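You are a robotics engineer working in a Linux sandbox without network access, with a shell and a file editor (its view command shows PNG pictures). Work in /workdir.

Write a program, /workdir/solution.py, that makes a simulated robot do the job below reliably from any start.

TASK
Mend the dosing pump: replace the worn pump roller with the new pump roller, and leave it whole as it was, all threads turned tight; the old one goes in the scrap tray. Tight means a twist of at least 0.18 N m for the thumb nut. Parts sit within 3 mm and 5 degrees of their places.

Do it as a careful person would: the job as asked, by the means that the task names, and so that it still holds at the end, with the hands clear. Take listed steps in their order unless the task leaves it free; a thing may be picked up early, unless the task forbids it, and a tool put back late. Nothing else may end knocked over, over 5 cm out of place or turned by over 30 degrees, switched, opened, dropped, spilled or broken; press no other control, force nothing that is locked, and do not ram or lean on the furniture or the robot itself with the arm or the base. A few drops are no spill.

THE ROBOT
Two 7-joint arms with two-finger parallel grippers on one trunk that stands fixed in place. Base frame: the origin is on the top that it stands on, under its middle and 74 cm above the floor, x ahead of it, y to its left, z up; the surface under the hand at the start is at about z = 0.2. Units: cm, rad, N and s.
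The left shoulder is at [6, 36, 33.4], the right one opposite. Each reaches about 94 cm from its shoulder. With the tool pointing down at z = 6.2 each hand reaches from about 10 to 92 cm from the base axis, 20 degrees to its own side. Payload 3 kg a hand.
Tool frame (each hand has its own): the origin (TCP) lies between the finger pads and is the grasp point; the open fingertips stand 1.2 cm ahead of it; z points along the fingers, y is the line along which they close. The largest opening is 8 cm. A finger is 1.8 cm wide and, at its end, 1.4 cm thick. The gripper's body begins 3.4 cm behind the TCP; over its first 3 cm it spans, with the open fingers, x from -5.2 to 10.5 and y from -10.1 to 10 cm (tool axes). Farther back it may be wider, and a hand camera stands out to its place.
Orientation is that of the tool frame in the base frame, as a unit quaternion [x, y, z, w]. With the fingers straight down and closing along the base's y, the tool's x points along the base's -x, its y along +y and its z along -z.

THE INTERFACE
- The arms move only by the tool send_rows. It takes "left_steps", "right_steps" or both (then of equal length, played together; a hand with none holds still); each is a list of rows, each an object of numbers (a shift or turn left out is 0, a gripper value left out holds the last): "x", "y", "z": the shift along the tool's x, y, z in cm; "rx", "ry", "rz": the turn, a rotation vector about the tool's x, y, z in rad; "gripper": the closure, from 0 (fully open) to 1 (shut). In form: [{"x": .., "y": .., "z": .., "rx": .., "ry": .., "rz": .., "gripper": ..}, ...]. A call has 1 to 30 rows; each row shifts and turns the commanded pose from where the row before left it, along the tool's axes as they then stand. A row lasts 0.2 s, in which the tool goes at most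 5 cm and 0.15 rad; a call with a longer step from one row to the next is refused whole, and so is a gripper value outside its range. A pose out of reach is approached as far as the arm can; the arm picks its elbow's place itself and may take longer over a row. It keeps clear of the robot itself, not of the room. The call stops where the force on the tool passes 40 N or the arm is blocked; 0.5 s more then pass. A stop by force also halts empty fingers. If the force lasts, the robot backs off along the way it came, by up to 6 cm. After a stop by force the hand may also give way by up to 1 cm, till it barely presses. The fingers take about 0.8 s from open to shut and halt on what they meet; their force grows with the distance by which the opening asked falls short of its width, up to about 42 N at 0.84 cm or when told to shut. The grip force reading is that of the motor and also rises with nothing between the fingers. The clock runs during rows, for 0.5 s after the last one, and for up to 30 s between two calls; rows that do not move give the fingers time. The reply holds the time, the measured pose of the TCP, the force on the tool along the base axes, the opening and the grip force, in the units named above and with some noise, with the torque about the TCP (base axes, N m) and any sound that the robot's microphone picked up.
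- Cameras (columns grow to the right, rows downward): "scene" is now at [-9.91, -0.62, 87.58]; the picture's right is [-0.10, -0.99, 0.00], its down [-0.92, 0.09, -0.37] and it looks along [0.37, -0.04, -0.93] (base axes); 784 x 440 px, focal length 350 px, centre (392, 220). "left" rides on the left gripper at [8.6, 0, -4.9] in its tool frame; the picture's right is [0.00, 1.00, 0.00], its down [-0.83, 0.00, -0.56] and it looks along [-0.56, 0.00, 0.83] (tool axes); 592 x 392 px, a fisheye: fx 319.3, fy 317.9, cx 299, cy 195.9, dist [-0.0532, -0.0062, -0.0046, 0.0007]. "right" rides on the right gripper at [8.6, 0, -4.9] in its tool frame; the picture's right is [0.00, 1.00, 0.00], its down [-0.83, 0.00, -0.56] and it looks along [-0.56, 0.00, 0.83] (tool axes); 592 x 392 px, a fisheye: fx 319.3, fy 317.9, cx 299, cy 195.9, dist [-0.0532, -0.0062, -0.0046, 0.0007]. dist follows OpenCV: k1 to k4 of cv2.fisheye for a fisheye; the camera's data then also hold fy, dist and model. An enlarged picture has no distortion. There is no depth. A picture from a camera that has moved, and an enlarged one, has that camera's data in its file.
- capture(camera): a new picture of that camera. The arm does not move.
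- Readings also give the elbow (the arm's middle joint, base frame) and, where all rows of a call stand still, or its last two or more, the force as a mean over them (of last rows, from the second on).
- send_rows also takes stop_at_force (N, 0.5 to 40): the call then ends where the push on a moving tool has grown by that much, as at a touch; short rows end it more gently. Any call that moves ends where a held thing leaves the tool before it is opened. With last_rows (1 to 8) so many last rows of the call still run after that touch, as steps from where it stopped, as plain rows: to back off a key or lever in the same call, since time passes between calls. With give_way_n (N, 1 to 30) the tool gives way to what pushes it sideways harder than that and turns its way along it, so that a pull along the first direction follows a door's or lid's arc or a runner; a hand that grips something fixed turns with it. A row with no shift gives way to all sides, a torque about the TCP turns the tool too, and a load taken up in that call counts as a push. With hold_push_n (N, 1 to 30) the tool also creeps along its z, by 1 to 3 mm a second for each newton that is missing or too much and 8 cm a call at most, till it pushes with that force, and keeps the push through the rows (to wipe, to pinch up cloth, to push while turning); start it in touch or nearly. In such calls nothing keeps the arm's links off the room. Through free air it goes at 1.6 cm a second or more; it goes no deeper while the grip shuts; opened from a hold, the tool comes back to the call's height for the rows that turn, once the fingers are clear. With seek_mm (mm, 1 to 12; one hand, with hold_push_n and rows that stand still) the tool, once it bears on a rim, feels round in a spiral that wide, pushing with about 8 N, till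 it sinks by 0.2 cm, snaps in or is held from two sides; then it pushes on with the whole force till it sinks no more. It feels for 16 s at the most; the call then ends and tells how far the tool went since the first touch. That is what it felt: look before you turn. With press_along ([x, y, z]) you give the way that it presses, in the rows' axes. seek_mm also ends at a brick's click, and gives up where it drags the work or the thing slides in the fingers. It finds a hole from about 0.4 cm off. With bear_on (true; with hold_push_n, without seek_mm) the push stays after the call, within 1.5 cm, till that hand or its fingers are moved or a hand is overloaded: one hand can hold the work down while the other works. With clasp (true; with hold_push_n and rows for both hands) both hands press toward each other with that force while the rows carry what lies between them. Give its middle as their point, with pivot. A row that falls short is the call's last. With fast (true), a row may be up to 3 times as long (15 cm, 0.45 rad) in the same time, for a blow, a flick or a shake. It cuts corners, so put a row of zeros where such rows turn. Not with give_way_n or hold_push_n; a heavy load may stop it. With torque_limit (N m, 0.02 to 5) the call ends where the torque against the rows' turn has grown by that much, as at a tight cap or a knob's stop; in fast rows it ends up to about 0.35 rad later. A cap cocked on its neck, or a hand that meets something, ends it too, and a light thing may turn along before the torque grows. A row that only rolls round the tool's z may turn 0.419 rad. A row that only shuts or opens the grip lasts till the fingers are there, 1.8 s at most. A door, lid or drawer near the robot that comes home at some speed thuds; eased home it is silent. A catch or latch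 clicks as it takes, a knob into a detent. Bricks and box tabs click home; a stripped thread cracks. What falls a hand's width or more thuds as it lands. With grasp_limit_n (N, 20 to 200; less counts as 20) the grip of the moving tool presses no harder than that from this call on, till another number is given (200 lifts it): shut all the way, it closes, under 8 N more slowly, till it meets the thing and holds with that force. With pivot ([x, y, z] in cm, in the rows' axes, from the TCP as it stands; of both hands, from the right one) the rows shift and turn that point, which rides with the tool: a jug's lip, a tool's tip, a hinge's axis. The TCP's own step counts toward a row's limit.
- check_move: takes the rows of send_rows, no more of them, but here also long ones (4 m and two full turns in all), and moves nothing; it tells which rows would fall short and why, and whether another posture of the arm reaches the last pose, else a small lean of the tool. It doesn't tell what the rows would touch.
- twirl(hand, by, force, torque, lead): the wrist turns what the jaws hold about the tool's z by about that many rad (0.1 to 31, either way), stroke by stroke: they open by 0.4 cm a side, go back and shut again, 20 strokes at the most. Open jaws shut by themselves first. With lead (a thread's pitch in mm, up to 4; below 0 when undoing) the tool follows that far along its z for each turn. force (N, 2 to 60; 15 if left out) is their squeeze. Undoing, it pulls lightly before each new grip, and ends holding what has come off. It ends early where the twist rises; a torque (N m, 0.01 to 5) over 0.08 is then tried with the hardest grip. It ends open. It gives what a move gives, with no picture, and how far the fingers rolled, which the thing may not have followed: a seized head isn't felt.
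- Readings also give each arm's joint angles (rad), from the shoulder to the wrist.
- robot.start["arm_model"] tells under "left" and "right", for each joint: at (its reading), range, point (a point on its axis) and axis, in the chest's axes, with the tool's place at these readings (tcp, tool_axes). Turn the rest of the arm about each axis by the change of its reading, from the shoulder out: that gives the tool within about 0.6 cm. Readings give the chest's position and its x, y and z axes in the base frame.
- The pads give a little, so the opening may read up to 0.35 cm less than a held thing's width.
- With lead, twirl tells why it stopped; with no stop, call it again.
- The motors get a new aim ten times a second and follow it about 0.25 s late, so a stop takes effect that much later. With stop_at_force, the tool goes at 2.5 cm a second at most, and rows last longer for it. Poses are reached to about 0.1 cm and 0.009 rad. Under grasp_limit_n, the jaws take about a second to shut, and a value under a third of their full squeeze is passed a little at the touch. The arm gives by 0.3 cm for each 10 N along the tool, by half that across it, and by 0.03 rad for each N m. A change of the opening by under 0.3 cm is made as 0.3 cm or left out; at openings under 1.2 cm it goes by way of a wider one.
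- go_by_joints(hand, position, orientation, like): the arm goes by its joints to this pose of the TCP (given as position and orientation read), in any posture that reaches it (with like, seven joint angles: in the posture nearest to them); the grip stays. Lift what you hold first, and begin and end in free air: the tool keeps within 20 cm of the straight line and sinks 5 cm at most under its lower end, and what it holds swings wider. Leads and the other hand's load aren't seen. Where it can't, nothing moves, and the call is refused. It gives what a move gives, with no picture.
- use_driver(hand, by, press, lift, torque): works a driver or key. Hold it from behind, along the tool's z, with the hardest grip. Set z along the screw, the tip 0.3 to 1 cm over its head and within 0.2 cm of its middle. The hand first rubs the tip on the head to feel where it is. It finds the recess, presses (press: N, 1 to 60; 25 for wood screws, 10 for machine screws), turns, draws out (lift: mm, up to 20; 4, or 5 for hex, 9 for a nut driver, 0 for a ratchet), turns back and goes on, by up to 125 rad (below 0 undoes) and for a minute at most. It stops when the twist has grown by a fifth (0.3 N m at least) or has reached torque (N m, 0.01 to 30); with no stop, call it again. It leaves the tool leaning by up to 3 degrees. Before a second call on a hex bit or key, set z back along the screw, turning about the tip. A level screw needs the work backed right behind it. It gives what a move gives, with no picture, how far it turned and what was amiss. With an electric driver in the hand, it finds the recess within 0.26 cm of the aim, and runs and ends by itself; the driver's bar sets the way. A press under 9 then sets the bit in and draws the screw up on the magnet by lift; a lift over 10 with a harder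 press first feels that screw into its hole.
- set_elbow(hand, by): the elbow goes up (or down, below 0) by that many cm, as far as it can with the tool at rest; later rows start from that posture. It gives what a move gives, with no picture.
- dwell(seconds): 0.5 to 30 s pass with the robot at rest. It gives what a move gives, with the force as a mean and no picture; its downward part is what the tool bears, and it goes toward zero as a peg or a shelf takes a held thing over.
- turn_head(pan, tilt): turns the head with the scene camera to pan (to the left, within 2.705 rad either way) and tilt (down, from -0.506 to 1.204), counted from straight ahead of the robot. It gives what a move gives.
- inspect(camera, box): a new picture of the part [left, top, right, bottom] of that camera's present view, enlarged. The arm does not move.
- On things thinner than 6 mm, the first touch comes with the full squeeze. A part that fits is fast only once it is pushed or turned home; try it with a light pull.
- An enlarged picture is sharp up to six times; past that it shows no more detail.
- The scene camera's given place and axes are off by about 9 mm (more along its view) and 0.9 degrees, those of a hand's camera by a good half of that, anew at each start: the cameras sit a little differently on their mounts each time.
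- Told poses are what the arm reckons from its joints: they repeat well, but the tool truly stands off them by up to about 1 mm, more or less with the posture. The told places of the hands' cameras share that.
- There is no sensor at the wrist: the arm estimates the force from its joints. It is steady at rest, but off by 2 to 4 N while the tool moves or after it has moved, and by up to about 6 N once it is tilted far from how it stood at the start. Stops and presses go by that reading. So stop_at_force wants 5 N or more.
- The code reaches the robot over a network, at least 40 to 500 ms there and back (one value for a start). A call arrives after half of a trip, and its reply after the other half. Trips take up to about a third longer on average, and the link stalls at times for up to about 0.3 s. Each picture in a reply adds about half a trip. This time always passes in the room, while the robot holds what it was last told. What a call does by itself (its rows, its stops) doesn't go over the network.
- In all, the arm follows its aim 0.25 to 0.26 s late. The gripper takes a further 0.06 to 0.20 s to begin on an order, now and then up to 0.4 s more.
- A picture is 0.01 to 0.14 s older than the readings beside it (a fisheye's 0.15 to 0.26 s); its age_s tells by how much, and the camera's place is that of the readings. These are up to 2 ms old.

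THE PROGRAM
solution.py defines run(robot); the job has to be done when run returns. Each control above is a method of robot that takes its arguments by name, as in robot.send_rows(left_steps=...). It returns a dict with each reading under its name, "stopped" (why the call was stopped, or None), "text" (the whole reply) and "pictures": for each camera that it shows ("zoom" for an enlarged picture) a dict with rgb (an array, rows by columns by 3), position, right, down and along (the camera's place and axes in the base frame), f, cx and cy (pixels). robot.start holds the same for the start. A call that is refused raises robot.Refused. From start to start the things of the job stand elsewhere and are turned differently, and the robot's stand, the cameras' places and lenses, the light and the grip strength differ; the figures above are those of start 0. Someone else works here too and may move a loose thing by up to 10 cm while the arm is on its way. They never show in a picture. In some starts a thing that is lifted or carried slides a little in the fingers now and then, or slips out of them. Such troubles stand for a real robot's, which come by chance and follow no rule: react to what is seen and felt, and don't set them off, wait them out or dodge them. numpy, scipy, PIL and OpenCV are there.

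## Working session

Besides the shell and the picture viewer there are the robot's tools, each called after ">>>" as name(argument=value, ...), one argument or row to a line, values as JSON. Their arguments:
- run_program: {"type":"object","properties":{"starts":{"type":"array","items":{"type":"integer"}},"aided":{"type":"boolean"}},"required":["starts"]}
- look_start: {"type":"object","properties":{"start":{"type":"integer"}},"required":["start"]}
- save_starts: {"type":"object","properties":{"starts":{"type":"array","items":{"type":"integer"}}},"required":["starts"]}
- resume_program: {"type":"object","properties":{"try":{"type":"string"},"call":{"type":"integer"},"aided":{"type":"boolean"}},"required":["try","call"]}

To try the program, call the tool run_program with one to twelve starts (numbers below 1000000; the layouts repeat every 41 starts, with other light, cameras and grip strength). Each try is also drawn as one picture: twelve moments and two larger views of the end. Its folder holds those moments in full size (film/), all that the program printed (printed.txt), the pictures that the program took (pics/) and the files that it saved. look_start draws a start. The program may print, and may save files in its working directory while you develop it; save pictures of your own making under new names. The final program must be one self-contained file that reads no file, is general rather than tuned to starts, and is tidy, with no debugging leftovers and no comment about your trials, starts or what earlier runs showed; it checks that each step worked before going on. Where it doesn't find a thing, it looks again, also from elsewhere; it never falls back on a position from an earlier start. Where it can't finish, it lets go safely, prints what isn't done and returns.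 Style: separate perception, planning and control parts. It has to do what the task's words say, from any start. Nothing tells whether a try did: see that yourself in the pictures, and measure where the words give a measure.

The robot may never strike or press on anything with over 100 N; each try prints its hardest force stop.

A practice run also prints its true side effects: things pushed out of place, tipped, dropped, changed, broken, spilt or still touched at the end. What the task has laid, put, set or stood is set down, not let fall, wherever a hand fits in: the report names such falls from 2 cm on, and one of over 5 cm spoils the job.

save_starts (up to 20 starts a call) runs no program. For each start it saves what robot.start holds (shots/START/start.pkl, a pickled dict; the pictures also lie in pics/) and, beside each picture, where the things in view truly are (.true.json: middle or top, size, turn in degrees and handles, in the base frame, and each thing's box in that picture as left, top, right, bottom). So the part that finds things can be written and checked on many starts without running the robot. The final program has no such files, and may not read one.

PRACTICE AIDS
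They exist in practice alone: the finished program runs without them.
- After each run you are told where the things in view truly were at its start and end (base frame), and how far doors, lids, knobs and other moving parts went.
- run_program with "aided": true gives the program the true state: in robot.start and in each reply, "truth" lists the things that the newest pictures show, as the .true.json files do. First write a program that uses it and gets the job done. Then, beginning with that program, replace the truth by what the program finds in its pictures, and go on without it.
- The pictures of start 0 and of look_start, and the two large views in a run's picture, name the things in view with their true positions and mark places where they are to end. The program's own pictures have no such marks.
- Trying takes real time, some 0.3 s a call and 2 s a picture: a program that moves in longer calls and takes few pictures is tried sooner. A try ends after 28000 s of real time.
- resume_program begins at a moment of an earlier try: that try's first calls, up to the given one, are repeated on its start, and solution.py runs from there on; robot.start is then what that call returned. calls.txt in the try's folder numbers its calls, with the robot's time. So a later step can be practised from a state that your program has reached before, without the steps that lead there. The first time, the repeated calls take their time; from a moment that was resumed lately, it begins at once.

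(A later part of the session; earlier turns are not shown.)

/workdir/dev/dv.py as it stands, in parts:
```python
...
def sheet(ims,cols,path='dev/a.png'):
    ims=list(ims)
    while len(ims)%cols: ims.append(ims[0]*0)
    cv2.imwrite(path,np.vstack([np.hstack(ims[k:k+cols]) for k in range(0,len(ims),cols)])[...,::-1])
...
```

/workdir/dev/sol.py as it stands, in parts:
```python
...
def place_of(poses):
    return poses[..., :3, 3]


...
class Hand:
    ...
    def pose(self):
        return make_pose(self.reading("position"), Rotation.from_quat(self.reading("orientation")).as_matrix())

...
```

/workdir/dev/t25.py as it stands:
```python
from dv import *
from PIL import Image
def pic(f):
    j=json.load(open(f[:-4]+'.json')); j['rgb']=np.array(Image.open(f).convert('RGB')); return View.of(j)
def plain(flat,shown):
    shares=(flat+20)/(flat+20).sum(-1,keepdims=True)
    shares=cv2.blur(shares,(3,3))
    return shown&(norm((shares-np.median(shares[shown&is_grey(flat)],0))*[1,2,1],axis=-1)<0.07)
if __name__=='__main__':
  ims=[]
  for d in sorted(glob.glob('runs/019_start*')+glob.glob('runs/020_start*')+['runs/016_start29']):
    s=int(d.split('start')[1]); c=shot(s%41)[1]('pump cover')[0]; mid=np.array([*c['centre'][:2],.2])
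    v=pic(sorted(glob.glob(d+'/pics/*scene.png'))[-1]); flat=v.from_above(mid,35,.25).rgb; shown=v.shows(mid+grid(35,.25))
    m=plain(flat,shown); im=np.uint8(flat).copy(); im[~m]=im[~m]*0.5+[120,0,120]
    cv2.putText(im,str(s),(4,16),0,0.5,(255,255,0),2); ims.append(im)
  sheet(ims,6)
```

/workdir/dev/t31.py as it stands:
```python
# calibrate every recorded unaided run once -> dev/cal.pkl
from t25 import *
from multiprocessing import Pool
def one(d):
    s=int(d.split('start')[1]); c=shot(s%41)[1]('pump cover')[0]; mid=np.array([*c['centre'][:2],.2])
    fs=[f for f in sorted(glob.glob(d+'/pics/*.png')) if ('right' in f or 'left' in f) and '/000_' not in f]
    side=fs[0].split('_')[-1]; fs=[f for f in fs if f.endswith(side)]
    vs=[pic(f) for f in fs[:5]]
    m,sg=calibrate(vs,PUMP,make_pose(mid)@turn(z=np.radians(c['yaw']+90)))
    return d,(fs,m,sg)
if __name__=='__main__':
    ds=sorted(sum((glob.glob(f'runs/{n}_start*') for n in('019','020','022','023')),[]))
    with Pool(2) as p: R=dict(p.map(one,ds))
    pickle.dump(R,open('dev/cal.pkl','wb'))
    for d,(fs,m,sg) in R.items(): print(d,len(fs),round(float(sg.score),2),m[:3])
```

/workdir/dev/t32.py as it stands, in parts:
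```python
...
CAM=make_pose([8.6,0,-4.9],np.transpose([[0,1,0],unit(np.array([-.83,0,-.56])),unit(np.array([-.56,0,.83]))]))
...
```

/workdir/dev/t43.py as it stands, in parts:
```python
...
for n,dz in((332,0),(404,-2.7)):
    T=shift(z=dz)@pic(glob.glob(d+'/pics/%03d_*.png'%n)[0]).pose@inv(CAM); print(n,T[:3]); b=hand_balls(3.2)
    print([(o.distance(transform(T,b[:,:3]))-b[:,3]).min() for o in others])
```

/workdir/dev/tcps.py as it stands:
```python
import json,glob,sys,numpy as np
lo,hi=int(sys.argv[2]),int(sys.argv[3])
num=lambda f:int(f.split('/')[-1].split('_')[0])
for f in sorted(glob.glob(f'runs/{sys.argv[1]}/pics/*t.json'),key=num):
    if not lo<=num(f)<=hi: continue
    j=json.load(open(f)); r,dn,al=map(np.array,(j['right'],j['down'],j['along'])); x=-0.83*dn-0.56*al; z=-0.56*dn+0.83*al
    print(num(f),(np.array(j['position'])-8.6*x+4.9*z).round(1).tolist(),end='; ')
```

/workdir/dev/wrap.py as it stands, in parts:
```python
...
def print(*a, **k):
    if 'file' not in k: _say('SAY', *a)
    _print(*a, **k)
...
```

>>> run_program(
  starts=[100,67,93,58,123,124,127,134,136,149,155,162],
)

```text
start 100: the program ran to its end; ended at 1255 s after 598 calls; force stops 0; side effects: none; picture: runs/024_start100/film.png
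truly, at the start (base frame, cm): pump roller middle [14.2, 12.3, 1.1], turned 94.0 degrees; pump roller middle [27.1, 8.6, 6.9], turned -90.0 degrees; pump roller middle [27.1, 12.4, 6.9], turned -90.0 degrees; pump cover middle [26.0, 10.5, 8.6], turned -90.0 degrees; thumb nut middle [26.0, 16.5, 9.1], turned -90.0 degrees; thumb nut middle [26.0, 4.5, 9.1], turned -90.0 degrees; worn pump roller middle [23.8, 10.5, 6.9], turned -90.0 degrees; doser scrap top [16.5, -2.1, 0.6], turned -63.0 degrees; coffee cup middle [81.2, -3.9, 17.3], turned -20.0 degrees; saucer middle [79.0, -17.0, 14.9], turned -90.0 degrees; dosing pump leaflet middle [46.8, 18.5, 13.5], turned -85.0 degrees; onion end middle [80.0, 14.2, 15.9], turned -70.0 degrees; cutlery cup middle [78.0, -32.5, 20.3], turned -90.0 degrees; carrot end middle [85.9, 13.2, 15.8], turned -79.0 degrees; dinner plate middle [83.5, 16.5, 15.2], turned -50.0 degrees; cabbage stalk middle [83.0, 19.0, 16.0], turned -90.0 degrees
truly, at the end (base frame, cm): pump roller middle [23.8, 10.5, 6.9], turned 134.0 degrees; pump roller middle [27.1, 8.6, 6.9], turned -90.0 degrees; pump roller middle [27.1, 12.4, 6.9], turned -90.0 degrees; pump cover middle [26.1, 10.5, 8.6], turned -90.0 degrees; thumb nut middle [26.0, 16.5, 9.1], turned 49.0 degrees; thumb nut middle [26.0, 4.5, 9.1], turned 86.0 degrees; worn pump roller middle [16.2, -2.1, 1.7], turned -47.0 degrees; doser scrap top [16.5, -2.1, 0.6], turned -63.0 degrees; dosing pump leaflet middle [46.8, 18.5, 13.5], turned -85.0 degrees; scrap tray middle [16.4, -2.1, 1.3], turned -63.0 degrees
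Done: look round.
Done: take off the nuts.
Done: take off the cover.
Done: scrap the worn roller.
Done: fit the new roller.
Done: put the cover back.
Done: screw the nuts tight.
Done: check the scrap tray.

start 67: the program ran to its end; ended at 1263 s after 609 calls; force stops 0; side effects: none; picture: runs/024_start67/film.png
truly, at the start (base frame, cm): pump roller middle [13.4, 23.3, 1.1], turned -174.0 degrees; pump roller middle [27.1, 8.6, 6.9], turned -90.0 degrees; pump roller middle [27.1, 12.4, 6.9], turned -90.0 degrees; pump cover middle [26.0, 10.5, 8.6], turned -90.0 degrees; thumb nut middle [26.0, 16.5, 9.1], turned -90.0 degrees; thumb nut middle [26.0, 4.5, 9.1], turned -90.0 degrees; worn pump roller middle [23.8, 10.5, 6.9], turned -90.0 degrees; doser scrap top [17.0, -7.5, 0.6], turned -120.0 degrees; dosing pump leaflet middle [48.1, 16.2, 13.5], turned -76.0 degrees; onion end middle [80.0, 14.1, 15.9], turned -70.0 degrees; coffee cup middle [81.2, -3.9, 17.3], turned -20.0 degrees; cabbage stalk middle [83.0, 19.0, 16.0], turned -90.0 degrees; dinner plate middle [83.5, 16.5, 15.2], turned -50.0 degrees; carrot end middle [85.9, 13.2, 15.8], turned -79.0 degrees; saucer middle [79.0, -17.0, 14.9], turned -90.0 degrees; soup bowl middle [95.5, -6.5, 17.2], turned -90.0 degrees
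truly, at the end (base frame, cm): pump roller middle [23.8, 10.5, 6.9], turned -106.0 degrees; pump roller middle [27.1, 8.6, 6.9], turned -90.0 degrees; pump roller middle [27.1, 12.4, 6.9], turned -90.0 degrees; pump cover middle [26.0, 10.5, 8.6], turned -90.0 degrees; thumb nut middle [26.0, 16.5, 9.1], turned 25.0 degrees; thumb nut middle [26.0, 4.5, 9.1], turned 43.0 degrees; worn pump roller middle [16.6, -7.7, 1.7], turned 132.0 degrees; doser scrap top [17.0, -7.5, 0.6], turned -120.0 degrees; dosing pump leaflet middle [48.1, 16.2, 13.5], turned -76.0 degrees; scrap tray middle [16.9, -7.5, 1.3], turned -120.0 degrees
Done: look round.
Done: take off the nuts.
Done: take off the cover.
Done: scrap the worn roller.
Done: fit the new roller.
Done: put the cover back.
Done: screw the nuts tight.
Done: check the scrap tray.

start 93: the program ran to its end; ended at 1627 s after 810 calls; force stops 0; side effects: none; picture: runs/024_start93/film.png
truly, at the start (base frame, cm): pump roller middle [15.9, 25.4, 1.3], turned -116.0 degrees; pump roller middle [22.1, 8.6, 6.9], turned -90.0 degrees; pump roller middle [22.1, 12.4, 6.9], turned -90.0 degrees; pump cover middle [21.0, 10.5, 8.6], turned -90.0 degrees; thumb nut middle [21.0, 16.5, 9.1], turned -90.0 degrees; thumb nut middle [21.0, 4.5, 9.1], turned -90.0 degrees; worn pump roller middle [18.8, 10.5, 6.9], turned -90.0 degrees; doser scrap top [20.8, -6.9, 0.6], turned -117.0 degrees; coffee cup middle [76.2, -3.9, 17.3], turned -20.0 degrees; onion end middle [75.0, 14.1, 15.9], turned -70.0 degrees; dinner plate middle [78.5, 16.5, 15.2], turned -50.0 degrees; carrot end middle [80.9, 13.2, 15.8], turned -79.0 degrees; cabbage stalk middle [78.0, 19.0, 16.0], turned -90.0 degrees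; dosing pump leaflet middle [42.4, 15.6, 13.5], turned -91.0 degrees; saucer middle [74.0, -17.0, 14.9], turned -90.0 degrees; soup bowl middle [90.5, -6.5, 17.2], turned -90.0 degrees
truly, at the end (base frame, cm): pump roller middle [18.8, 10.5, 6.9], turned -48.0 degrees; pump roller middle [22.1, 8.6, 6.9], turned -90.0 degrees; pump roller middle [22.1, 12.4, 6.9], turned -90.0 degrees; pump cover middle [21.0, 10.5, 8.6], turned -90.0 degrees; thumb nut middle [21.0, 16.5, 9.1], turned -42.0 degrees; thumb nut middle [21.0, 4.5, 9.1], turned 38.0 degrees; worn pump roller middle [20.8, -6.8, 1.7], turned -51.0 degrees; doser scrap top [20.8, -6.9, 0.6], turned -117.0 degrees; dosing pump leaflet middle [42.4, 15.6, 13.5], turned -91.0 degrees; scrap tray middle [20.8, -6.9, 1.3], turned -117.0 degrees
Done: look round.
Done: take off the nuts.
Done: take off the cover.
Done: scrap the worn roller.
Done: fit the new roller.
Done: put the cover back.
Done: screw the nuts tight.
Done: check the scrap tray.

start 58: the program ran to its end; ended at 2123 s after 926 calls; force stops 0; side effects: none; picture: runs/024_start58/film.png
truly, at the start (base frame, cm): pump roller middle [13.3, 24.4, 1.1], turned -4.0 degrees; pump roller middle [27.1, 8.6, 6.9], turned -90.0 degrees; pump roller middle [27.1, 12.4, 6.9], turned -90.0 degrees; pump cover middle [26.0, 10.5, 8.6], turned -90.0 degrees; thumb nut middle [26.0, 16.5, 9.1], turned -90.0 degrees; thumb nut middle [26.0, 4.5, 9.1], turned -90.0 degrees; worn pump roller middle [23.8, 10.5, 6.9], turned -90.0 degrees; doser scrap top [30.8, -8.8, 0.6], turned -75.0 degrees; coffee cup middle [81.2, -3.9, 17.3], turned -20.0 degrees; onion end middle [80.0, 14.2, 15.9], turned -70.0 degrees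; saucer middle [79.0, -17.0, 14.9], turned -90.0 degrees; carrot end middle [85.9, 13.2, 15.8], turned -79.0 degrees; dinner plate middle [83.5, 16.5, 15.2], turned -50.0 degrees; cabbage stalk middle [83.0, 19.0, 16.0], turned -90.0 degrees; dosing pump leaflet middle [53.9, 17.3, 13.5], turned -88.0 degrees; soup bowl middle [95.5, -6.5, 17.2], turned -90.0 degrees
truly, at the end (base frame, cm): pump roller middle [23.8, 10.5, 6.9], turned -152.0 degrees; pump roller middle [27.1, 8.6, 6.9], turned -90.0 degrees; pump roller middle [27.1, 12.4, 6.9], turned -90.0 degrees; pump cover middle [25.9, 10.5, 8.6], turned -90.0 degrees; thumb nut middle [26.0, 16.5, 9.1], turned 93.0 degrees; thumb nut middle [26.0, 4.5, 9.1], turned -88.0 degrees; worn pump roller middle [30.8, -9.0, 1.7], turned -138.0 degrees; doser scrap top [30.8, -8.8, 0.6], turned -75.0 degrees; dosing pump leaflet middle [53.9, 17.3, 13.5], turned -88.0 degrees; scrap tray middle [30.8, -8.8, 1.3], turned -75.0 degrees
Done: look round.
Done: take off the nuts.
Done: take off the cover.
Done: scrap the worn roller.
Trying again, as the new roller has slipped out of the fingers.
Done: fit the new roller.
Done: put the cover back.
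Done: screw the nuts tight.
Done: check the scrap tray.

start 123: the program ran to its end; ended at 1441 s after 612 calls; force stops 0; side effects: none; picture: runs/024_start123/film.png
truly, at the start (base frame, cm): pump roller middle [17.1, 14.5, 1.3], turned 62.0 degrees; pump roller middle [27.1, 8.6, 6.9], turned -90.0 degrees; pump roller middle [27.1, 12.4, 6.9], turned -90.0 degrees; pump cover middle [26.0, 10.5, 8.6], turned -90.0 degrees; thumb nut middle [26.0, 16.5, 9.1], turned -90.0 degrees; thumb nut middle [26.0, 4.5, 9.1], turned -90.0 degrees; worn pump roller middle [23.8, 10.5, 6.9], turned -90.0 degrees; doser scrap top [19.6, -8.2, 0.6], turned -76.0 degrees; coffee cup middle [81.2, -3.9, 17.3], turned -20.0 degrees; onion end middle [80.0, 14.1, 15.9], turned -70.0 degrees; dosing pump leaflet middle [49.3, 10.0, 13.5], turned -87.0 degrees; saucer middle [79.0, -17.0, 14.9], turned -90.0 degrees; carrot end middle [85.9, 13.2, 15.8], turned -79.0 degrees; dinner plate middle [83.5, 16.5, 15.2], turned -50.0 degrees; cabbage stalk middle [83.0, 19.0, 16.0], turned -90.0 degrees; soup bowl middle [95.5, -6.5, 17.2], turned -90.0 degrees
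truly, at the end (base frame, cm): pump roller middle [23.8, 10.5, 6.9], turned -36.0 degrees; pump roller middle [27.1, 8.6, 6.9], turned -90.0 degrees; pump roller middle [27.1, 12.4, 6.9], turned -90.0 degrees; pump cover middle [26.0, 10.5, 8.6], turned -90.0 degrees; thumb nut middle [26.0, 16.5, 9.1], turned 60.0 degrees; thumb nut middle [26.0, 4.5, 9.1], turned 135.0 degrees; worn pump roller middle [19.4, -8.0, 1.7], turned 56.0 degrees; doser scrap top [19.6, -8.2, 0.6], turned -76.0 degrees; dosing pump leaflet middle [49.3, 10.0, 13.5], turned -87.0 degrees; scrap tray middle [19.6, -8.2, 1.3], turned -76.0 degrees
Done: look round.
Done: take off the nuts.
Done: take off the cover.
Done: scrap the worn roller.
Done: fit the new roller.
Done: put the cover back.
Done: screw the nuts tight.
Done: check the scrap tray.

start 124: the program ran to its end; ended at 1225 s after 584 calls; force stops 0; side effects: none; picture: runs/024_start124/film.png
truly, at the start (base frame, cm): pump roller middle [24.2, 32.2, 1.3], turned 28.0 degrees; pump roller middle [32.1, 13.6, 6.9], turned -90.0 degrees; pump roller middle [32.1, 17.4, 6.9], turned -90.0 degrees; pump cover middle [31.0, 15.5, 8.6], turned -90.0 degrees; thumb nut middle [31.0, 21.5, 9.1], turned -90.0 degrees; thumb nut middle [31.0, 9.5, 9.1], turned -90.0 degrees; worn pump roller middle [28.8, 15.5, 6.9], turned -90.0 degrees; doser scrap top [28.6, -1.5, 0.6], turned -103.0 degrees; dosing pump leaflet middle [52.8, 17.7, 13.5], turned -98.0 degrees; coffee cup middle [86.2, 1.1, 17.3], turned -20.0 degrees; saucer middle [84.0, -12.0, 14.9], turned -90.0 degrees; onion end middle [85.0, 19.1, 15.9], turned -70.0 degrees; cutlery cup middle [83.0, -27.5, 20.3], turned -90.0 degrees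; flushing cap middle [41.7, -18.0, 1.0], turned -90.0 degrees; carrot end middle [90.9, 18.2, 15.8], turned -79.0 degrees; dinner plate middle [88.5, 21.5, 15.2], turned -50.0 degrees
truly, at the end (base frame, cm): pump roller middle [28.8, 15.5, 6.9], turned 68.0 degrees; pump roller middle [32.1, 13.6, 6.9], turned -90.0 degrees; pump roller middle [32.1, 17.4, 6.9], turned -90.0 degrees; pump cover middle [30.9, 15.5, 8.6], turned -90.0 degrees; thumb nut middle [31.0, 21.5, 9.1], turned -49.0 degrees; thumb nut middle [31.0, 9.5, 9.1], turned -5.0 degrees; worn pump roller middle [28.6, -1.6, 1.7], turned -132.0 degrees; doser scrap top [28.6, -1.5, 0.6], turned -103.0 degrees; dosing pump leaflet middle [52.8, 17.7, 13.5], turned -98.0 degrees; scrap tray middle [28.6, -1.5, 1.3], turned -103.0 degrees
Done: look round.
Done: take off the nuts.
Done: take off the cover.
Done: scrap the worn roller.
Done: fit the new roller.
Done: put the cover back.
Done: screw the nuts tight.
Done: check the scrap tray.

start 127: the program ran to its end; ended at 1585 s after 656 calls; force stops 0; side effects: none; picture: runs/024_start127/film.png
truly, at the start (base frame, cm): pump roller middle [19.1, 62.6, 1.1], turned -137.0 degrees; pump roller middle [32.1, 43.6, 6.9], turned -90.0 degrees; pump roller middle [32.1, 47.4, 6.9], turned -90.0 degrees; pump cover middle [31.0, 45.5, 8.6], turned -90.0 degrees; thumb nut middle [31.0, 51.5, 9.1], turned -90.0 degrees; thumb nut middle [31.0, 39.5, 9.1], turned -90.0 degrees; worn pump roller middle [28.8, 45.5, 6.9], turned -90.0 degrees; doser scrap top [28.3, 26.5, 0.6], turned -66.0 degrees; dosing pump leaflet middle [54.5, 49.1, 13.5], turned -90.0 degrees; spray arms leaflet middle [62.9, -13.0, 13.5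], turned -90.0 degrees; wash arm middle [48.5, 3.8, 1.5], turned -90.0 degrees; wash jet middle [41.7, 1.0, 1.1], turned -90.0 degrees; drive jet middle [41.7, 6.5, 1.1], turned -90.0 degrees; wash jet middle [41.7, -4.5, 1.1], turned -90.0 degrees; flushing cap middle [41.7, 12.0, 1.0], turned -90.0 degrees; cutlery cup middle [83.0, 2.5, 20.3], turned -90.0 degrees
truly, at the end (base frame, cm): pump roller middle [28.8, 45.5, 6.9], turned -126.0 degrees; pump roller middle [32.1, 43.6, 6.9], turned -90.0 degrees; pump cover middle [30.9, 45.5, 8.6], turned -90.0 degrees; thumb nut middle [31.0, 51.5, 9.1], turned 36.0 degrees; thumb nut middle [31.0, 39.5, 9.1], turned 160.0 degrees; worn pump roller middle [28.2, 26.3, 1.7], turned 158.0 degrees; doser scrap top [28.3, 26.5, 0.6], turned -66.0 degrees; cutlery cup middle [83.0, 2.5, 20.3], turned -90.0 degrees; flushing cap middle [41.7, 12.0, 1.0], turned -90.0 degrees; wash arm middle [48.5, 3.8, 1.5], turned -90.0 degrees; saucer middle [84.0, 18.0, 14.9], turned -90.0 degrees; drive jet middle [41.7, 6.5, 1.1], turned -90.0 degrees; wash jet middle [41.7, 1.0, 1.1], turned -90.0 degrees; flushing cap middle [34.2, 9.5, 1.0], turned -90.0 degrees; coffee cup middle [86.2, 31.1, 17.3], turned -20.0 degrees; spray arms leaflet middle [62.9, -13.0, 13.5], turned -90.0 degrees
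Done: look round.
Done: take off the nuts.
Done: take off the cover.
Done: scrap the worn roller.
Done: fit the new roller.
Done: put the cover back.
Done: screw the nuts tight.
Done: check the scrap tray.

start 134: the program ran to its end; ended at 1547 s after 693 calls; force stops 0; side effects: none; picture: runs/024_start134/film.png
truly, at the start (base frame, cm): pump roller middle [15.9, 25.4, 1.3], turned -116.0 degrees; pump roller middle [22.1, 8.6, 6.9], turned -90.0 degrees; pump roller middle [22.1, 12.4, 6.9], turned -90.0 degrees; pump cover middle [21.0, 10.5, 8.6], turned -90.0 degrees; thumb nut middle [21.0, 16.5, 9.1], turned -90.0 degrees; thumb nut middle [21.0, 4.5, 9.1], turned -90.0 degrees; worn pump roller middle [18.8, 10.5, 6.9], turned -90.0 degrees; doser scrap top [20.8, -6.9, 0.6], turned -117.0 degrees; dosing pump leaflet middle [42.4, 15.6, 13.5], turned -91.0 degrees; coffee cup middle [76.2, -3.9, 17.3], turned -20.0 degrees; onion end middle [75.0, 14.1, 15.9], turned -70.0 degrees; saucer middle [74.0, -17.0, 14.9], turned -90.0 degrees; dinner plate middle [78.5, 16.5, 15.2], turned -50.0 degrees; carrot end middle [80.9, 13.2, 15.8], turned -79.0 degrees; cabbage stalk middle [78.0, 19.0, 16.0], turned -90.0 degrees; flushing cap middle [31.7, -23.0, 1.0], turned -90.0 degrees
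truly, at the end (base frame, cm): pump roller middle [18.8, 10.6, 6.9], turned -58.0 degrees; pump roller middle [22.1, 8.6, 6.9], turned -90.0 degrees; pump roller middle [22.1, 12.4, 6.9], turned -90.0 degrees; pump cover middle [21.0, 10.5, 8.6], turned -90.0 degrees; thumb nut middle [21.0, 16.5, 9.1], turned 65.0 degrees; thumb nut middle [21.0, 4.5, 9.1], turned -137.0 degrees; worn pump roller middle [20.8, -6.6, 1.7], turned 127.0 degrees; doser scrap top [20.8, -6.9, 0.6], turned -117.0 degrees; dosing pump leaflet middle [42.4, 15.6, 13.5], turned -91.0 degrees; scrap tray middle [20.8, -6.9, 1.3], turned -117.0 degrees
Done: look round.
Done: take off the nuts.
Done: take off the cover.
Done: scrap the worn roller.
Done: fit the new roller.
Done: put the cover back.
Done: screw the nuts tight.
Done: check the scrap tray.

start 136: the program ran to its end; ended at 1235 s after 554 calls; force stops 0; side effects: none; picture: runs/024_start136/film.png
truly, at the start (base frame, cm): pump roller middle [15.8, 24.8, 1.1], turned 79.0 degrees; pump roller middle [27.1, 8.6, 6.9], turned -90.0 degrees; pump roller middle [27.1, 12.4, 6.9], turned -90.0 degrees; pump cover middle [26.0, 10.5, 8.6], turned -90.0 degrees; thumb nut middle [26.0, 16.5, 9.1], turned -90.0 degrees; thumb nut middle [26.0, 4.5, 9.1], turned -90.0 degrees; worn pump roller middle [23.8, 10.5, 6.9], turned -90.0 degrees; doser scrap top [25.5, -9.6, 0.6], turned -126.0 degrees; dosing pump leaflet middle [46.8, 19.6, 13.5], turned -95.0 degrees; onion end middle [80.0, 14.1, 15.9], turned -70.0 degrees; coffee cup middle [81.2, -3.9, 17.3], turned -20.0 degrees; dinner plate middle [83.5, 16.5, 15.2], turned -50.0 degrees; cabbage stalk middle [83.0, 19.0, 16.0], turned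 -90.0 degrees; carrot end middle [85.9, 13.2, 15.8], turned -79.0 degrees; saucer middle [79.0, -17.0, 14.9], turned -90.0 degrees; soup bowl middle [95.5, -6.5, 17.2], turned -90.0 degrees
truly, at the end (base frame, cm): pump roller middle [10.0, 21.6, 1.0], turned 73.0 degrees; pump roller middle [27.1, 8.6, 6.9], turned -90.0 degrees; pump roller middle [27.1, 12.4, 6.9], turned -90.0 degrees; pump cover middle [11.0, 10.6, 1.8], turned 120.0 degrees; thumb nut middle [30.5, 27.0, 2.0], turned -166.0 degrees; thumb nut middle [14.0, 1.5, 1.8], turned 32.0 degrees; worn pump roller middle [25.6, -9.3, 1.7], turned -82.0 degrees; doser scrap top [25.5, -9.6, 0.6], turned -126.0 degrees; rinse arm middle [43.5, -63.0, 1.7], turned -90.0 degrees; spray arms leaflet middle [57.9, -48.0, 13.5], turned -90.0 degrees
Done: look round.
Done: take off the nuts.
Done: take off the cover.
Done: scrap the worn roller.
Trying again, as the new roller has slipped out of the fingers.
Trying again, as no hand can get at the new roller.
Trying again, as no hand can get at the new roller.
Trying again, as no hand can get at the new roller.
Trying again, as no hand can get at the new roller.
Trying again, as no hand can get at the new roller.
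Trying again, as no hand can get at the new roller.
Trying again, as no hand can get at the new roller.
Trying again, as no hand can get at the new roller.
Trying again, as no hand can get at the new roller.
Giving up, as the new roller could not be brought to its place.
Not done: fit the new roller, put the cover back, screw the nuts tight, check the scrap tray.

start 149: the program ran to its end; ended at 1274 s after 614 calls; force stops 0; side effects: none; picture: runs/024_start149/film.png
truly, at the start (base frame, cm): pump roller middle [13.4, 23.3, 1.1], turned -174.0 degrees; pump roller middle [27.1, 8.6, 6.9], turned -90.0 degrees; pump roller middle [27.1, 12.4, 6.9], turned -90.0 degrees; pump cover middle [26.0, 10.5, 8.6], turned -90.0 degrees; thumb nut middle [26.0, 16.5, 9.1], turned -90.0 degrees; thumb nut middle [26.0, 4.5, 9.1], turned -90.0 degrees; worn pump roller middle [23.8, 10.5, 6.9], turned -90.0 degrees; doser scrap top [17.0, -7.5, 0.6], turned -120.0 degrees; dosing pump leaflet middle [48.1, 16.2, 13.5], turned -76.0 degrees; coffee cup middle [81.2, -3.9, 17.3], turned -20.0 degrees; onion end middle [80.0, 14.1, 15.9], turned -70.0 degrees; saucer middle [79.0, -17.0, 14.9], turned -90.0 degrees; dinner plate middle [83.5, 16.5, 15.2], turned -50.0 degrees; cabbage stalk middle [83.0, 19.0, 16.0], turned -90.0 degrees; carrot end middle [85.9, 13.2, 15.8], turned -79.0 degrees
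truly, at the end (base frame, cm): pump roller middle [23.8, 10.5, 6.9], turned -83.0 degrees; pump roller middle [27.1, 8.6, 6.9], turned -90.0 degrees; pump roller middle [27.1, 12.4, 6.9], turned -90.0 degrees; pump cover middle [26.0, 10.6, 8.6], turned -90.0 degrees; thumb nut middle [26.0, 16.5, 9.1], turned -4.0 degrees; thumb nut middle [26.0, 4.5, 9.1], turned -50.0 degrees; worn pump roller middle [16.9, -7.4, 1.7], turned 90.0 degrees; doser scrap top [17.0, -7.5, 0.6], turned -120.0 degrees; dosing pump leaflet middle [48.1, 16.2, 13.5], turned -76.0 degrees; scrap tray middle [16.9, -7.5, 1.3], turned -120.0 degrees
Done: look round.
Done: take off the nuts.
Done: take off the cover.
Done: scrap the worn roller.
Done: fit the new roller.
Done: put the cover back.
Done: screw the nuts tight.
Done: check the scrap tray.

start 155: the program ran to its end; ended at 1390 s after 590 calls; force stops 0; side effects: none; picture: runs/024_start155/film.png
truly, at the start (base frame, cm): pump roller middle [14.8, 23.0, 1.1], turned -152.0 degrees; pump roller middle [27.1, 8.6, 6.9], turned -90.0 degrees; pump roller middle [27.1, 12.4, 6.9], turned -90.0 degrees; pump cover middle [26.0, 10.5, 8.6], turned -90.0 degrees; thumb nut middle [26.0, 16.5, 9.1], turned -90.0 degrees; thumb nut middle [26.0, 4.5, 9.1], turned -90.0 degrees; worn pump roller middle [23.8, 10.5, 6.9], turned -90.0 degrees; doser scrap top [25.6, -7.4, 0.6], turned -76.0 degrees; coffee cup middle [81.2, -3.9, 17.3], turned -20.0 degrees; onion end middle [80.0, 14.1, 15.9], turned -70.0 degrees; saucer middle [79.0, -17.0, 14.9], turned -90.0 degrees; carrot end middle [85.9, 13.2, 15.8], turned -79.0 degrees; dinner plate middle [83.5, 16.5, 15.2], turned -50.0 degrees; dosing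 pump leaflet middle [49.7, 14.0, 13.5], turned -106.0 degrees; cabbage stalk middle [83.0, 19.0, 16.0], turned -90.0 degrees; soup bowl middle [95.5, -6.5, 17.2], turned -90.0 degrees
truly, at the end (base frame, cm): pump roller middle [23.8, 10.5, 6.9], turned 108.0 degrees; pump roller middle [27.1, 8.6, 6.9], turned -90.0 degrees; pump roller middle [27.1, 12.4, 6.9], turned -90.0 degrees; pump cover middle [26.0, 10.5, 8.6], turned -90.0 degrees; thumb nut middle [26.0, 16.5, 9.1], turned 45.0 degrees; thumb nut middle [26.0, 4.5, 9.1], turned -124.0 degrees; worn pump roller middle [25.5, -7.6, 1.7], turned 160.0 degrees; doser scrap top [25.6, -7.4, 0.6], turned -76.0 degrees; dosing pump leaflet middle [49.7, 14.0, 13.5], turned -106.0 degrees; scrap tray middle [25.6, -7.4, 1.3], turned -76.0 degrees
Done: look round.
Done: take off the nuts.
Done: take off the cover.
Done: scrap the worn roller.
Done: fit the new roller.
Done: put the cover back.
Done: screw the nuts tight.
Done: check the scrap tray.

start 162: the program ran to its end; ended at 1378 s after 617 calls; force stops 0; side effects: none; picture: runs/024_start162/film.png
truly, at the start (base frame, cm): pump roller middle [15.7, 24.8, 1.1], turned -167.0 degrees; pump roller middle [32.1, 18.6, 6.9], turned -90.0 degrees; pump roller middle [32.1, 22.4, 6.9], turned -90.0 degrees; pump cover middle [31.0, 20.5, 8.6], turned -90.0 degrees; thumb nut middle [31.0, 26.5, 9.1], turned -90.0 degrees; thumb nut middle [31.0, 14.5, 9.1], turned -90.0 degrees; worn pump roller middle [28.8, 20.5, 6.9], turned -90.0 degrees; doser scrap top [32.8, 3.1, 0.6], turned 175.0 degrees; dosing pump leaflet middle [58.9, 23.0, 13.5], turned -95.0 degrees; coffee cup middle [86.2, 6.1, 17.3], turned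 -20.0 degrees; saucer middle [84.0, -7.0, 14.9], turned -90.0 degrees; onion end middle [85.0, 24.2, 15.9], turned -70.0 degrees; dinner plate middle [88.5, 26.5, 15.2], turned -50.0 degrees; carrot end middle [90.9, 23.2, 15.8], turned -79.0 degrees; cutlery cup middle [83.0, -22.5, 20.3], turned -90.0 degrees; cabbage stalk middle [88.0, 29.0, 16.0], turned -90.0 degrees
truly, at the end (base frame, cm): pump roller middle [28.8, 20.5, 6.9], turned -105.0 degrees; pump roller middle [32.1, 18.6, 6.9], turned -90.0 degrees; pump roller middle [32.1, 22.4, 6.9], turned -90.0 degrees; pump cover middle [31.0, 20.6, 8.6], turned -90.0 degrees; thumb nut middle [31.0, 26.5, 9.1], turned -13.0 degrees; thumb nut middle [31.0, 14.5, 9.1], turned -24.0 degrees; worn pump roller middle [32.8, 3.3, 1.7], turned -34.0 degrees; doser scrap top [32.8, 3.1, 0.6], turned 175.0 degrees; scrap tray middle [32.8, 3.1, 1.3], turned 175.0 degrees; flushing cap middle [41.7, -13.0, 1.0], turned -90.0 degrees; wash jet middle [26.7, -13.0, 1.1], turned -90.0 degrees; dosing pump leaflet middle [58.9, 23.0, 13.5], turned -95.0 degrees; flushing cap middle [34.2, -15.5, 1.0], turned -90.0 degrees
Done: look round.
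Done: take off the nuts.
Done: take off the cover.
Done: scrap the worn roller.
Done: fit the new roller.
Done: put the cover back.
Done: screw the nuts tight.
Done: check the scrap tray.
```

```bash
cd /workdir && python3 dev/tcps.py 024_start136 370 460; echo; python3 dev/tcps.py 024_start58 380 760; sed -n 380,420p runs/024_start136/calls.txt | tr '\n' ';'
```

```text
370 [25.8, -9.3, 6.3]; 379 [25.7, -9.3, 9.9]; 383 [25.7, -9.3, 9.9]; 387 [25.7, -9.3, 9.5]; 391 [25.8, -9.9, 9.6]; 398 [18.8, 22.0, 9.3]; 403 [15.9, 20.8, 9.4]; 408 [16.4, 24.9, 5.7]; 413 [15.9, 24.8, 2.5]; 416 [16.4, 24.9, 5.6]; 420 [16.8, 22.2, 7.2]; 425 [12.3, 17.9, 9.2]; 432 [9.2, 17.6, 9.1]; 442 [12.1, 18.1, 9.0]; 448 [9.2, 17.6, 9.1]; 
382 [30.8, -8.9, 9.9]; 386 [30.7, -8.9, 9.4]; 390 [30.3, -8.9, 9.5]; 395 [15.3, 21.1, 9.3]; 399 [16.7, 22.6, 9.4]; 405 [13.4, 24.3, 4.9]; 411 [13.4, 24.2, 1.8]; 414 [13.4, 24.2, 4.9]; 424 [14.7, 12.3, 6.1]; 429 [14.4, 16.6, 9.1]; 434 [14.3, 16.6, 9.0]; 439 [14.4, 16.5, 4.7]; 447 [14.4, 16.6, 1.5]; 450 [14.4, 16.6, 4.8]; 459 [15.6, -5.9, 5.0]; 467 [15.5, -5.8, 9.0]; 471 [15.5, -6.0, 9.0]; 481 [16.1, -5.8, 4.9]; 487 [16.0, -5.9, 1.6]; 490 [16.0, -5.9, 4.8]; 496 [9.8, 9.3, 5.2]; 506 [9.6, 9.2, 9.0]; 510 [9.5, 9.1, 9.2]; 524 [9.9, 9.5, 4.9]; 529 [9.8, 9.4, 1.7]; 532 [9.9, 9.4, 4.8]; 536 [9.8, 9.3, 5.2]; 547 [9.5, 9.2, 9.0]; 551 [9.6, 9.1, 9.1]; 565 [9.9, 9.4, 4.9]; 570 [9.9, 9.4, 1.6]; 573 [9.9, 9.4, 4.8]; 577 [9.9, 9.4, 5.1]; 587 [9.5, 9.2, 9.0]; 591 [9.4, 9.2, 9.2]; 604 [9.8, 9.5, 4.9]; 609 [9.8, 9.6, 1.6]; 612 [9.8, 9.5, 4.9]; 616 [9.8, 9.5, 5.1]; 624 [11.0, 10.6, 8.7]; 632 [9.6, 9.0, 9.0]; 650 [9.9, 9.3, 4.8]; 655 [9.9, 9.4, 1.6]; 658 [9.9, 9.4, 4.9]; 663 [9.9, 9.4, 5.1]; 674 [9.6, 9.1, 9.1]; 678 [9.7, 9.1, 9.2]; 698 [9.8, 9.3, 4.9]; 703 [9.8, 9.3, 1.7]; 706 [9.8,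 9.3, 4.8]; 711 [9.6, 9.1, 5.4]; 721 [9.2, 8.9, 9.6]; 725 [9.5, 9.1, 9.4]; 730 [9.5, 9.0, 5.7]; 735 [9.4, 9.1, 2.5]; 739 [9.5, 9.0, 5.7]; 743 [23.8, 10.6, 11.5]; 746 [23.8, 10.6, 11.0]; 754 [23.8, 10.7, 15.1]; 758 [23.8, 10.6, 15.2]; 380 814.5 s check_move;381 816.7 s send_rows;382 818.3 s go_by_joints;383 819.8 s go_by_joints;384 820.9 s go_by_joints;385 822.1 s dwell;386 822.3 s capture;387 831.7 s go_by_joints;388 833.2 s go_by_joints;389 835.5 s go_by_joints;390 836.6 s go_by_joints;391 840.9 s check_move;392 847.6 s send_rows;393 850.7 s send_rows;394 851.9 s dwell;395 852.1 s capture;396 853.0 s check_move;397 855.1 s send_rows;398 857.0 s go_by_joints;399 858.0 s go_by_joints;400 859.3 s dwell;401 859.5 s capture;402 868.7 s go_by_joints;403 870.5 s go_by_joints;404 872.2 s go_by_joints;405 873.9 s go_by_joints;406 876.2 s go_by_joints;407 877.6 s go_by_joints;408 881.7 s check_move;409 889.1 s send_rows;410 896.0 s send_rows;411 897.3 s send_rows;412 899.2 s go_by_joints;413 900.9 s go_by_joints;414 902.5 s go_by_joints;415 904.3 s go_by_joints;416 905.5 s dwell;417 905.8 s capture;418 906.6 s check_move;419 908.7 s send_rows;420 910.5 s go_by_joints;
```

View /workdir/runs/024_start136/film.png

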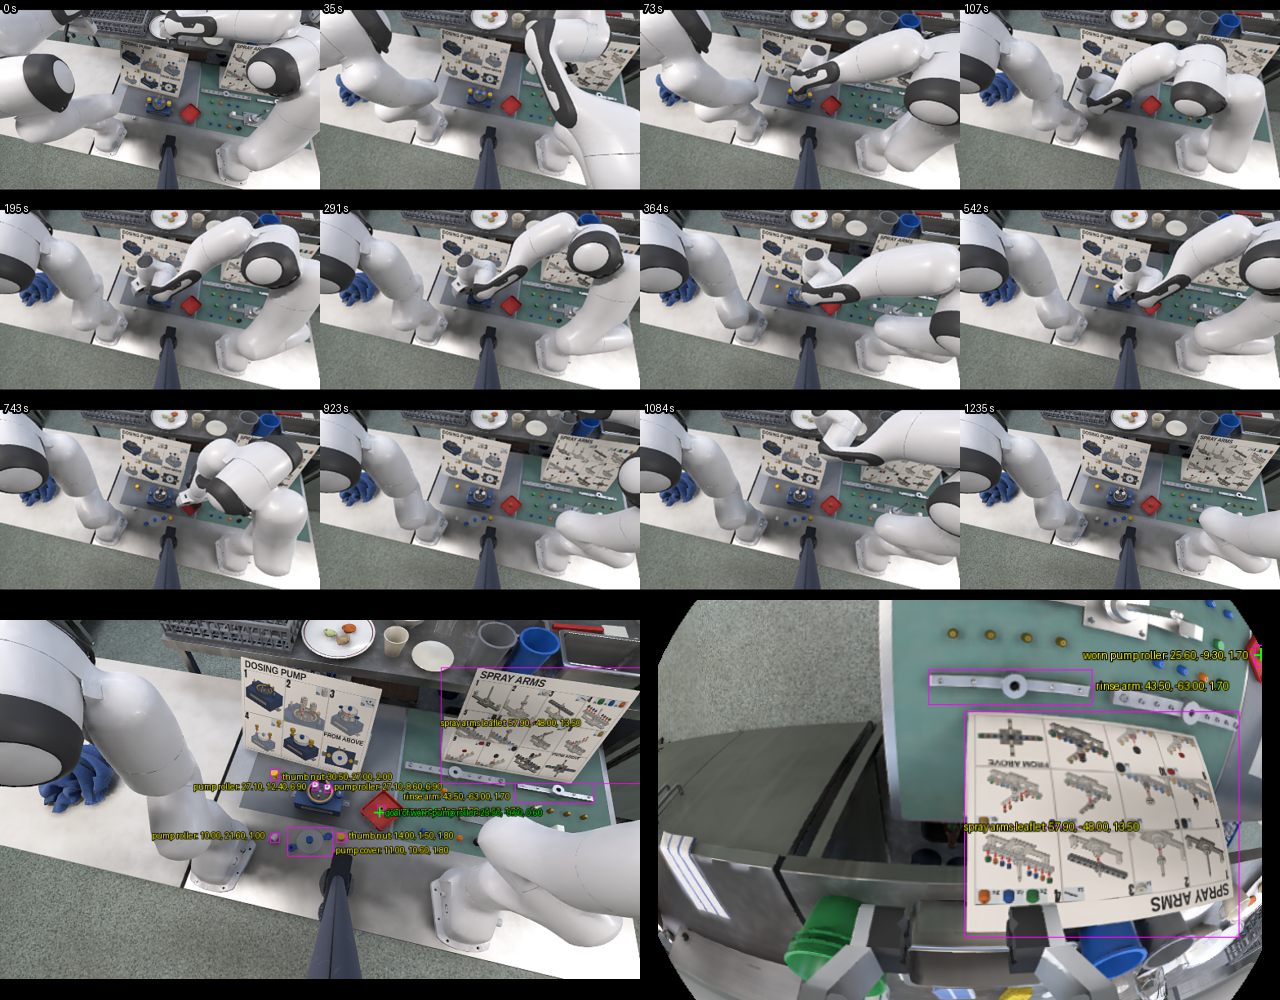

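```bash
cd /workdir && cat > dev/t44.py <<'EOF'
from t25 import *
from t32 import CAM
import t31
ims=[]
for d,ns in(('runs/024_start136',(420,425,432)),('runs/024_start58',(447,459,487,496,506,529,536,703,711))):
  for n in ns:
    raw=pic(glob.glob(d+'/pics/%03d_*.png'%n)[0]); T=raw.pose@inv(CAM); print(n,place_of(T),'z',T[:3,2],'y',T[:3,1],'slant %.0f'%np.degrees(np.arccos(-T[2,2])))
    im=np.uint8(raw.rgb).copy(); cv2.putText(im,str(n),(70,20),0,.7,(255,0,255),2); ims.append(im)
sheet(ims,3)
EOF
python3 dev/t44.py
```

```text
420 [16.84 22.16  7.19] z [-0.17  0.14 -0.98] y [-0.87 -0.49  0.09] slant 13
425 [12.35 17.92  9.16] z [-0.    0.01 -1.  ] y [-0.87 -0.5  -0.  ] slant 1
432 [ 9.21 17.6   9.15] z [ 0.  0. -1.] y [-0.97  0.26  0.  ] slant nan
447 [14.39 16.62  1.52] z [ 0.01  0.01 -1.  ] y [0.07 1.   0.01] slant 1
459 [15.56 -5.94  5.02] z [-0.01  0.01 -1.  ] y [-0.96 -0.28  0.  ] slant 1
487 [15.98 -5.86  1.58] z [-0.57 -0.15 -0.8 ] y [-0.26  0.97  0.  ] slant 36
496 [9.8  9.31 5.2 ] z [-0.41 -0.4  -0.82] y [-0.7   0.71  0.01] slant 35
506 [9.61 9.15 8.98] z [-0. -0. -1.] y [-0. -1.  0.] slant 1
529 [9.82 9.37 1.76] z [-0.42 -0.41 -0.81] y [-0.7   0.72  0.  ] slant 36
536 [9.81 9.3  5.22] z [-0.41 -0.41 -0.82] y [-0.7   0.71 -0.  ] slant 35
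703 [9.8  9.3  1.66] z [-0.31 -0.3  -0.9 ] y [ 0.69 -0.73  0.  ] slant 26
711 [9.64 9.13 5.43] z [-0.61 -0.35 -0.71] y [-0.49  0.87 -0.01] slant 45/workdir/dev/t44.py:7: RuntimeWarning: invalid value encountered in arccos
  raw=pic(glob.glob(d+'/pics/%03d_*.png'%n)[0]); T=raw.pose@inv(CAM); print(n,place_of(T),'z',T[:3,2],'y',T[:3,1],'slant %.0f'%np.degrees(np.arccos(-T[2,2])))
```

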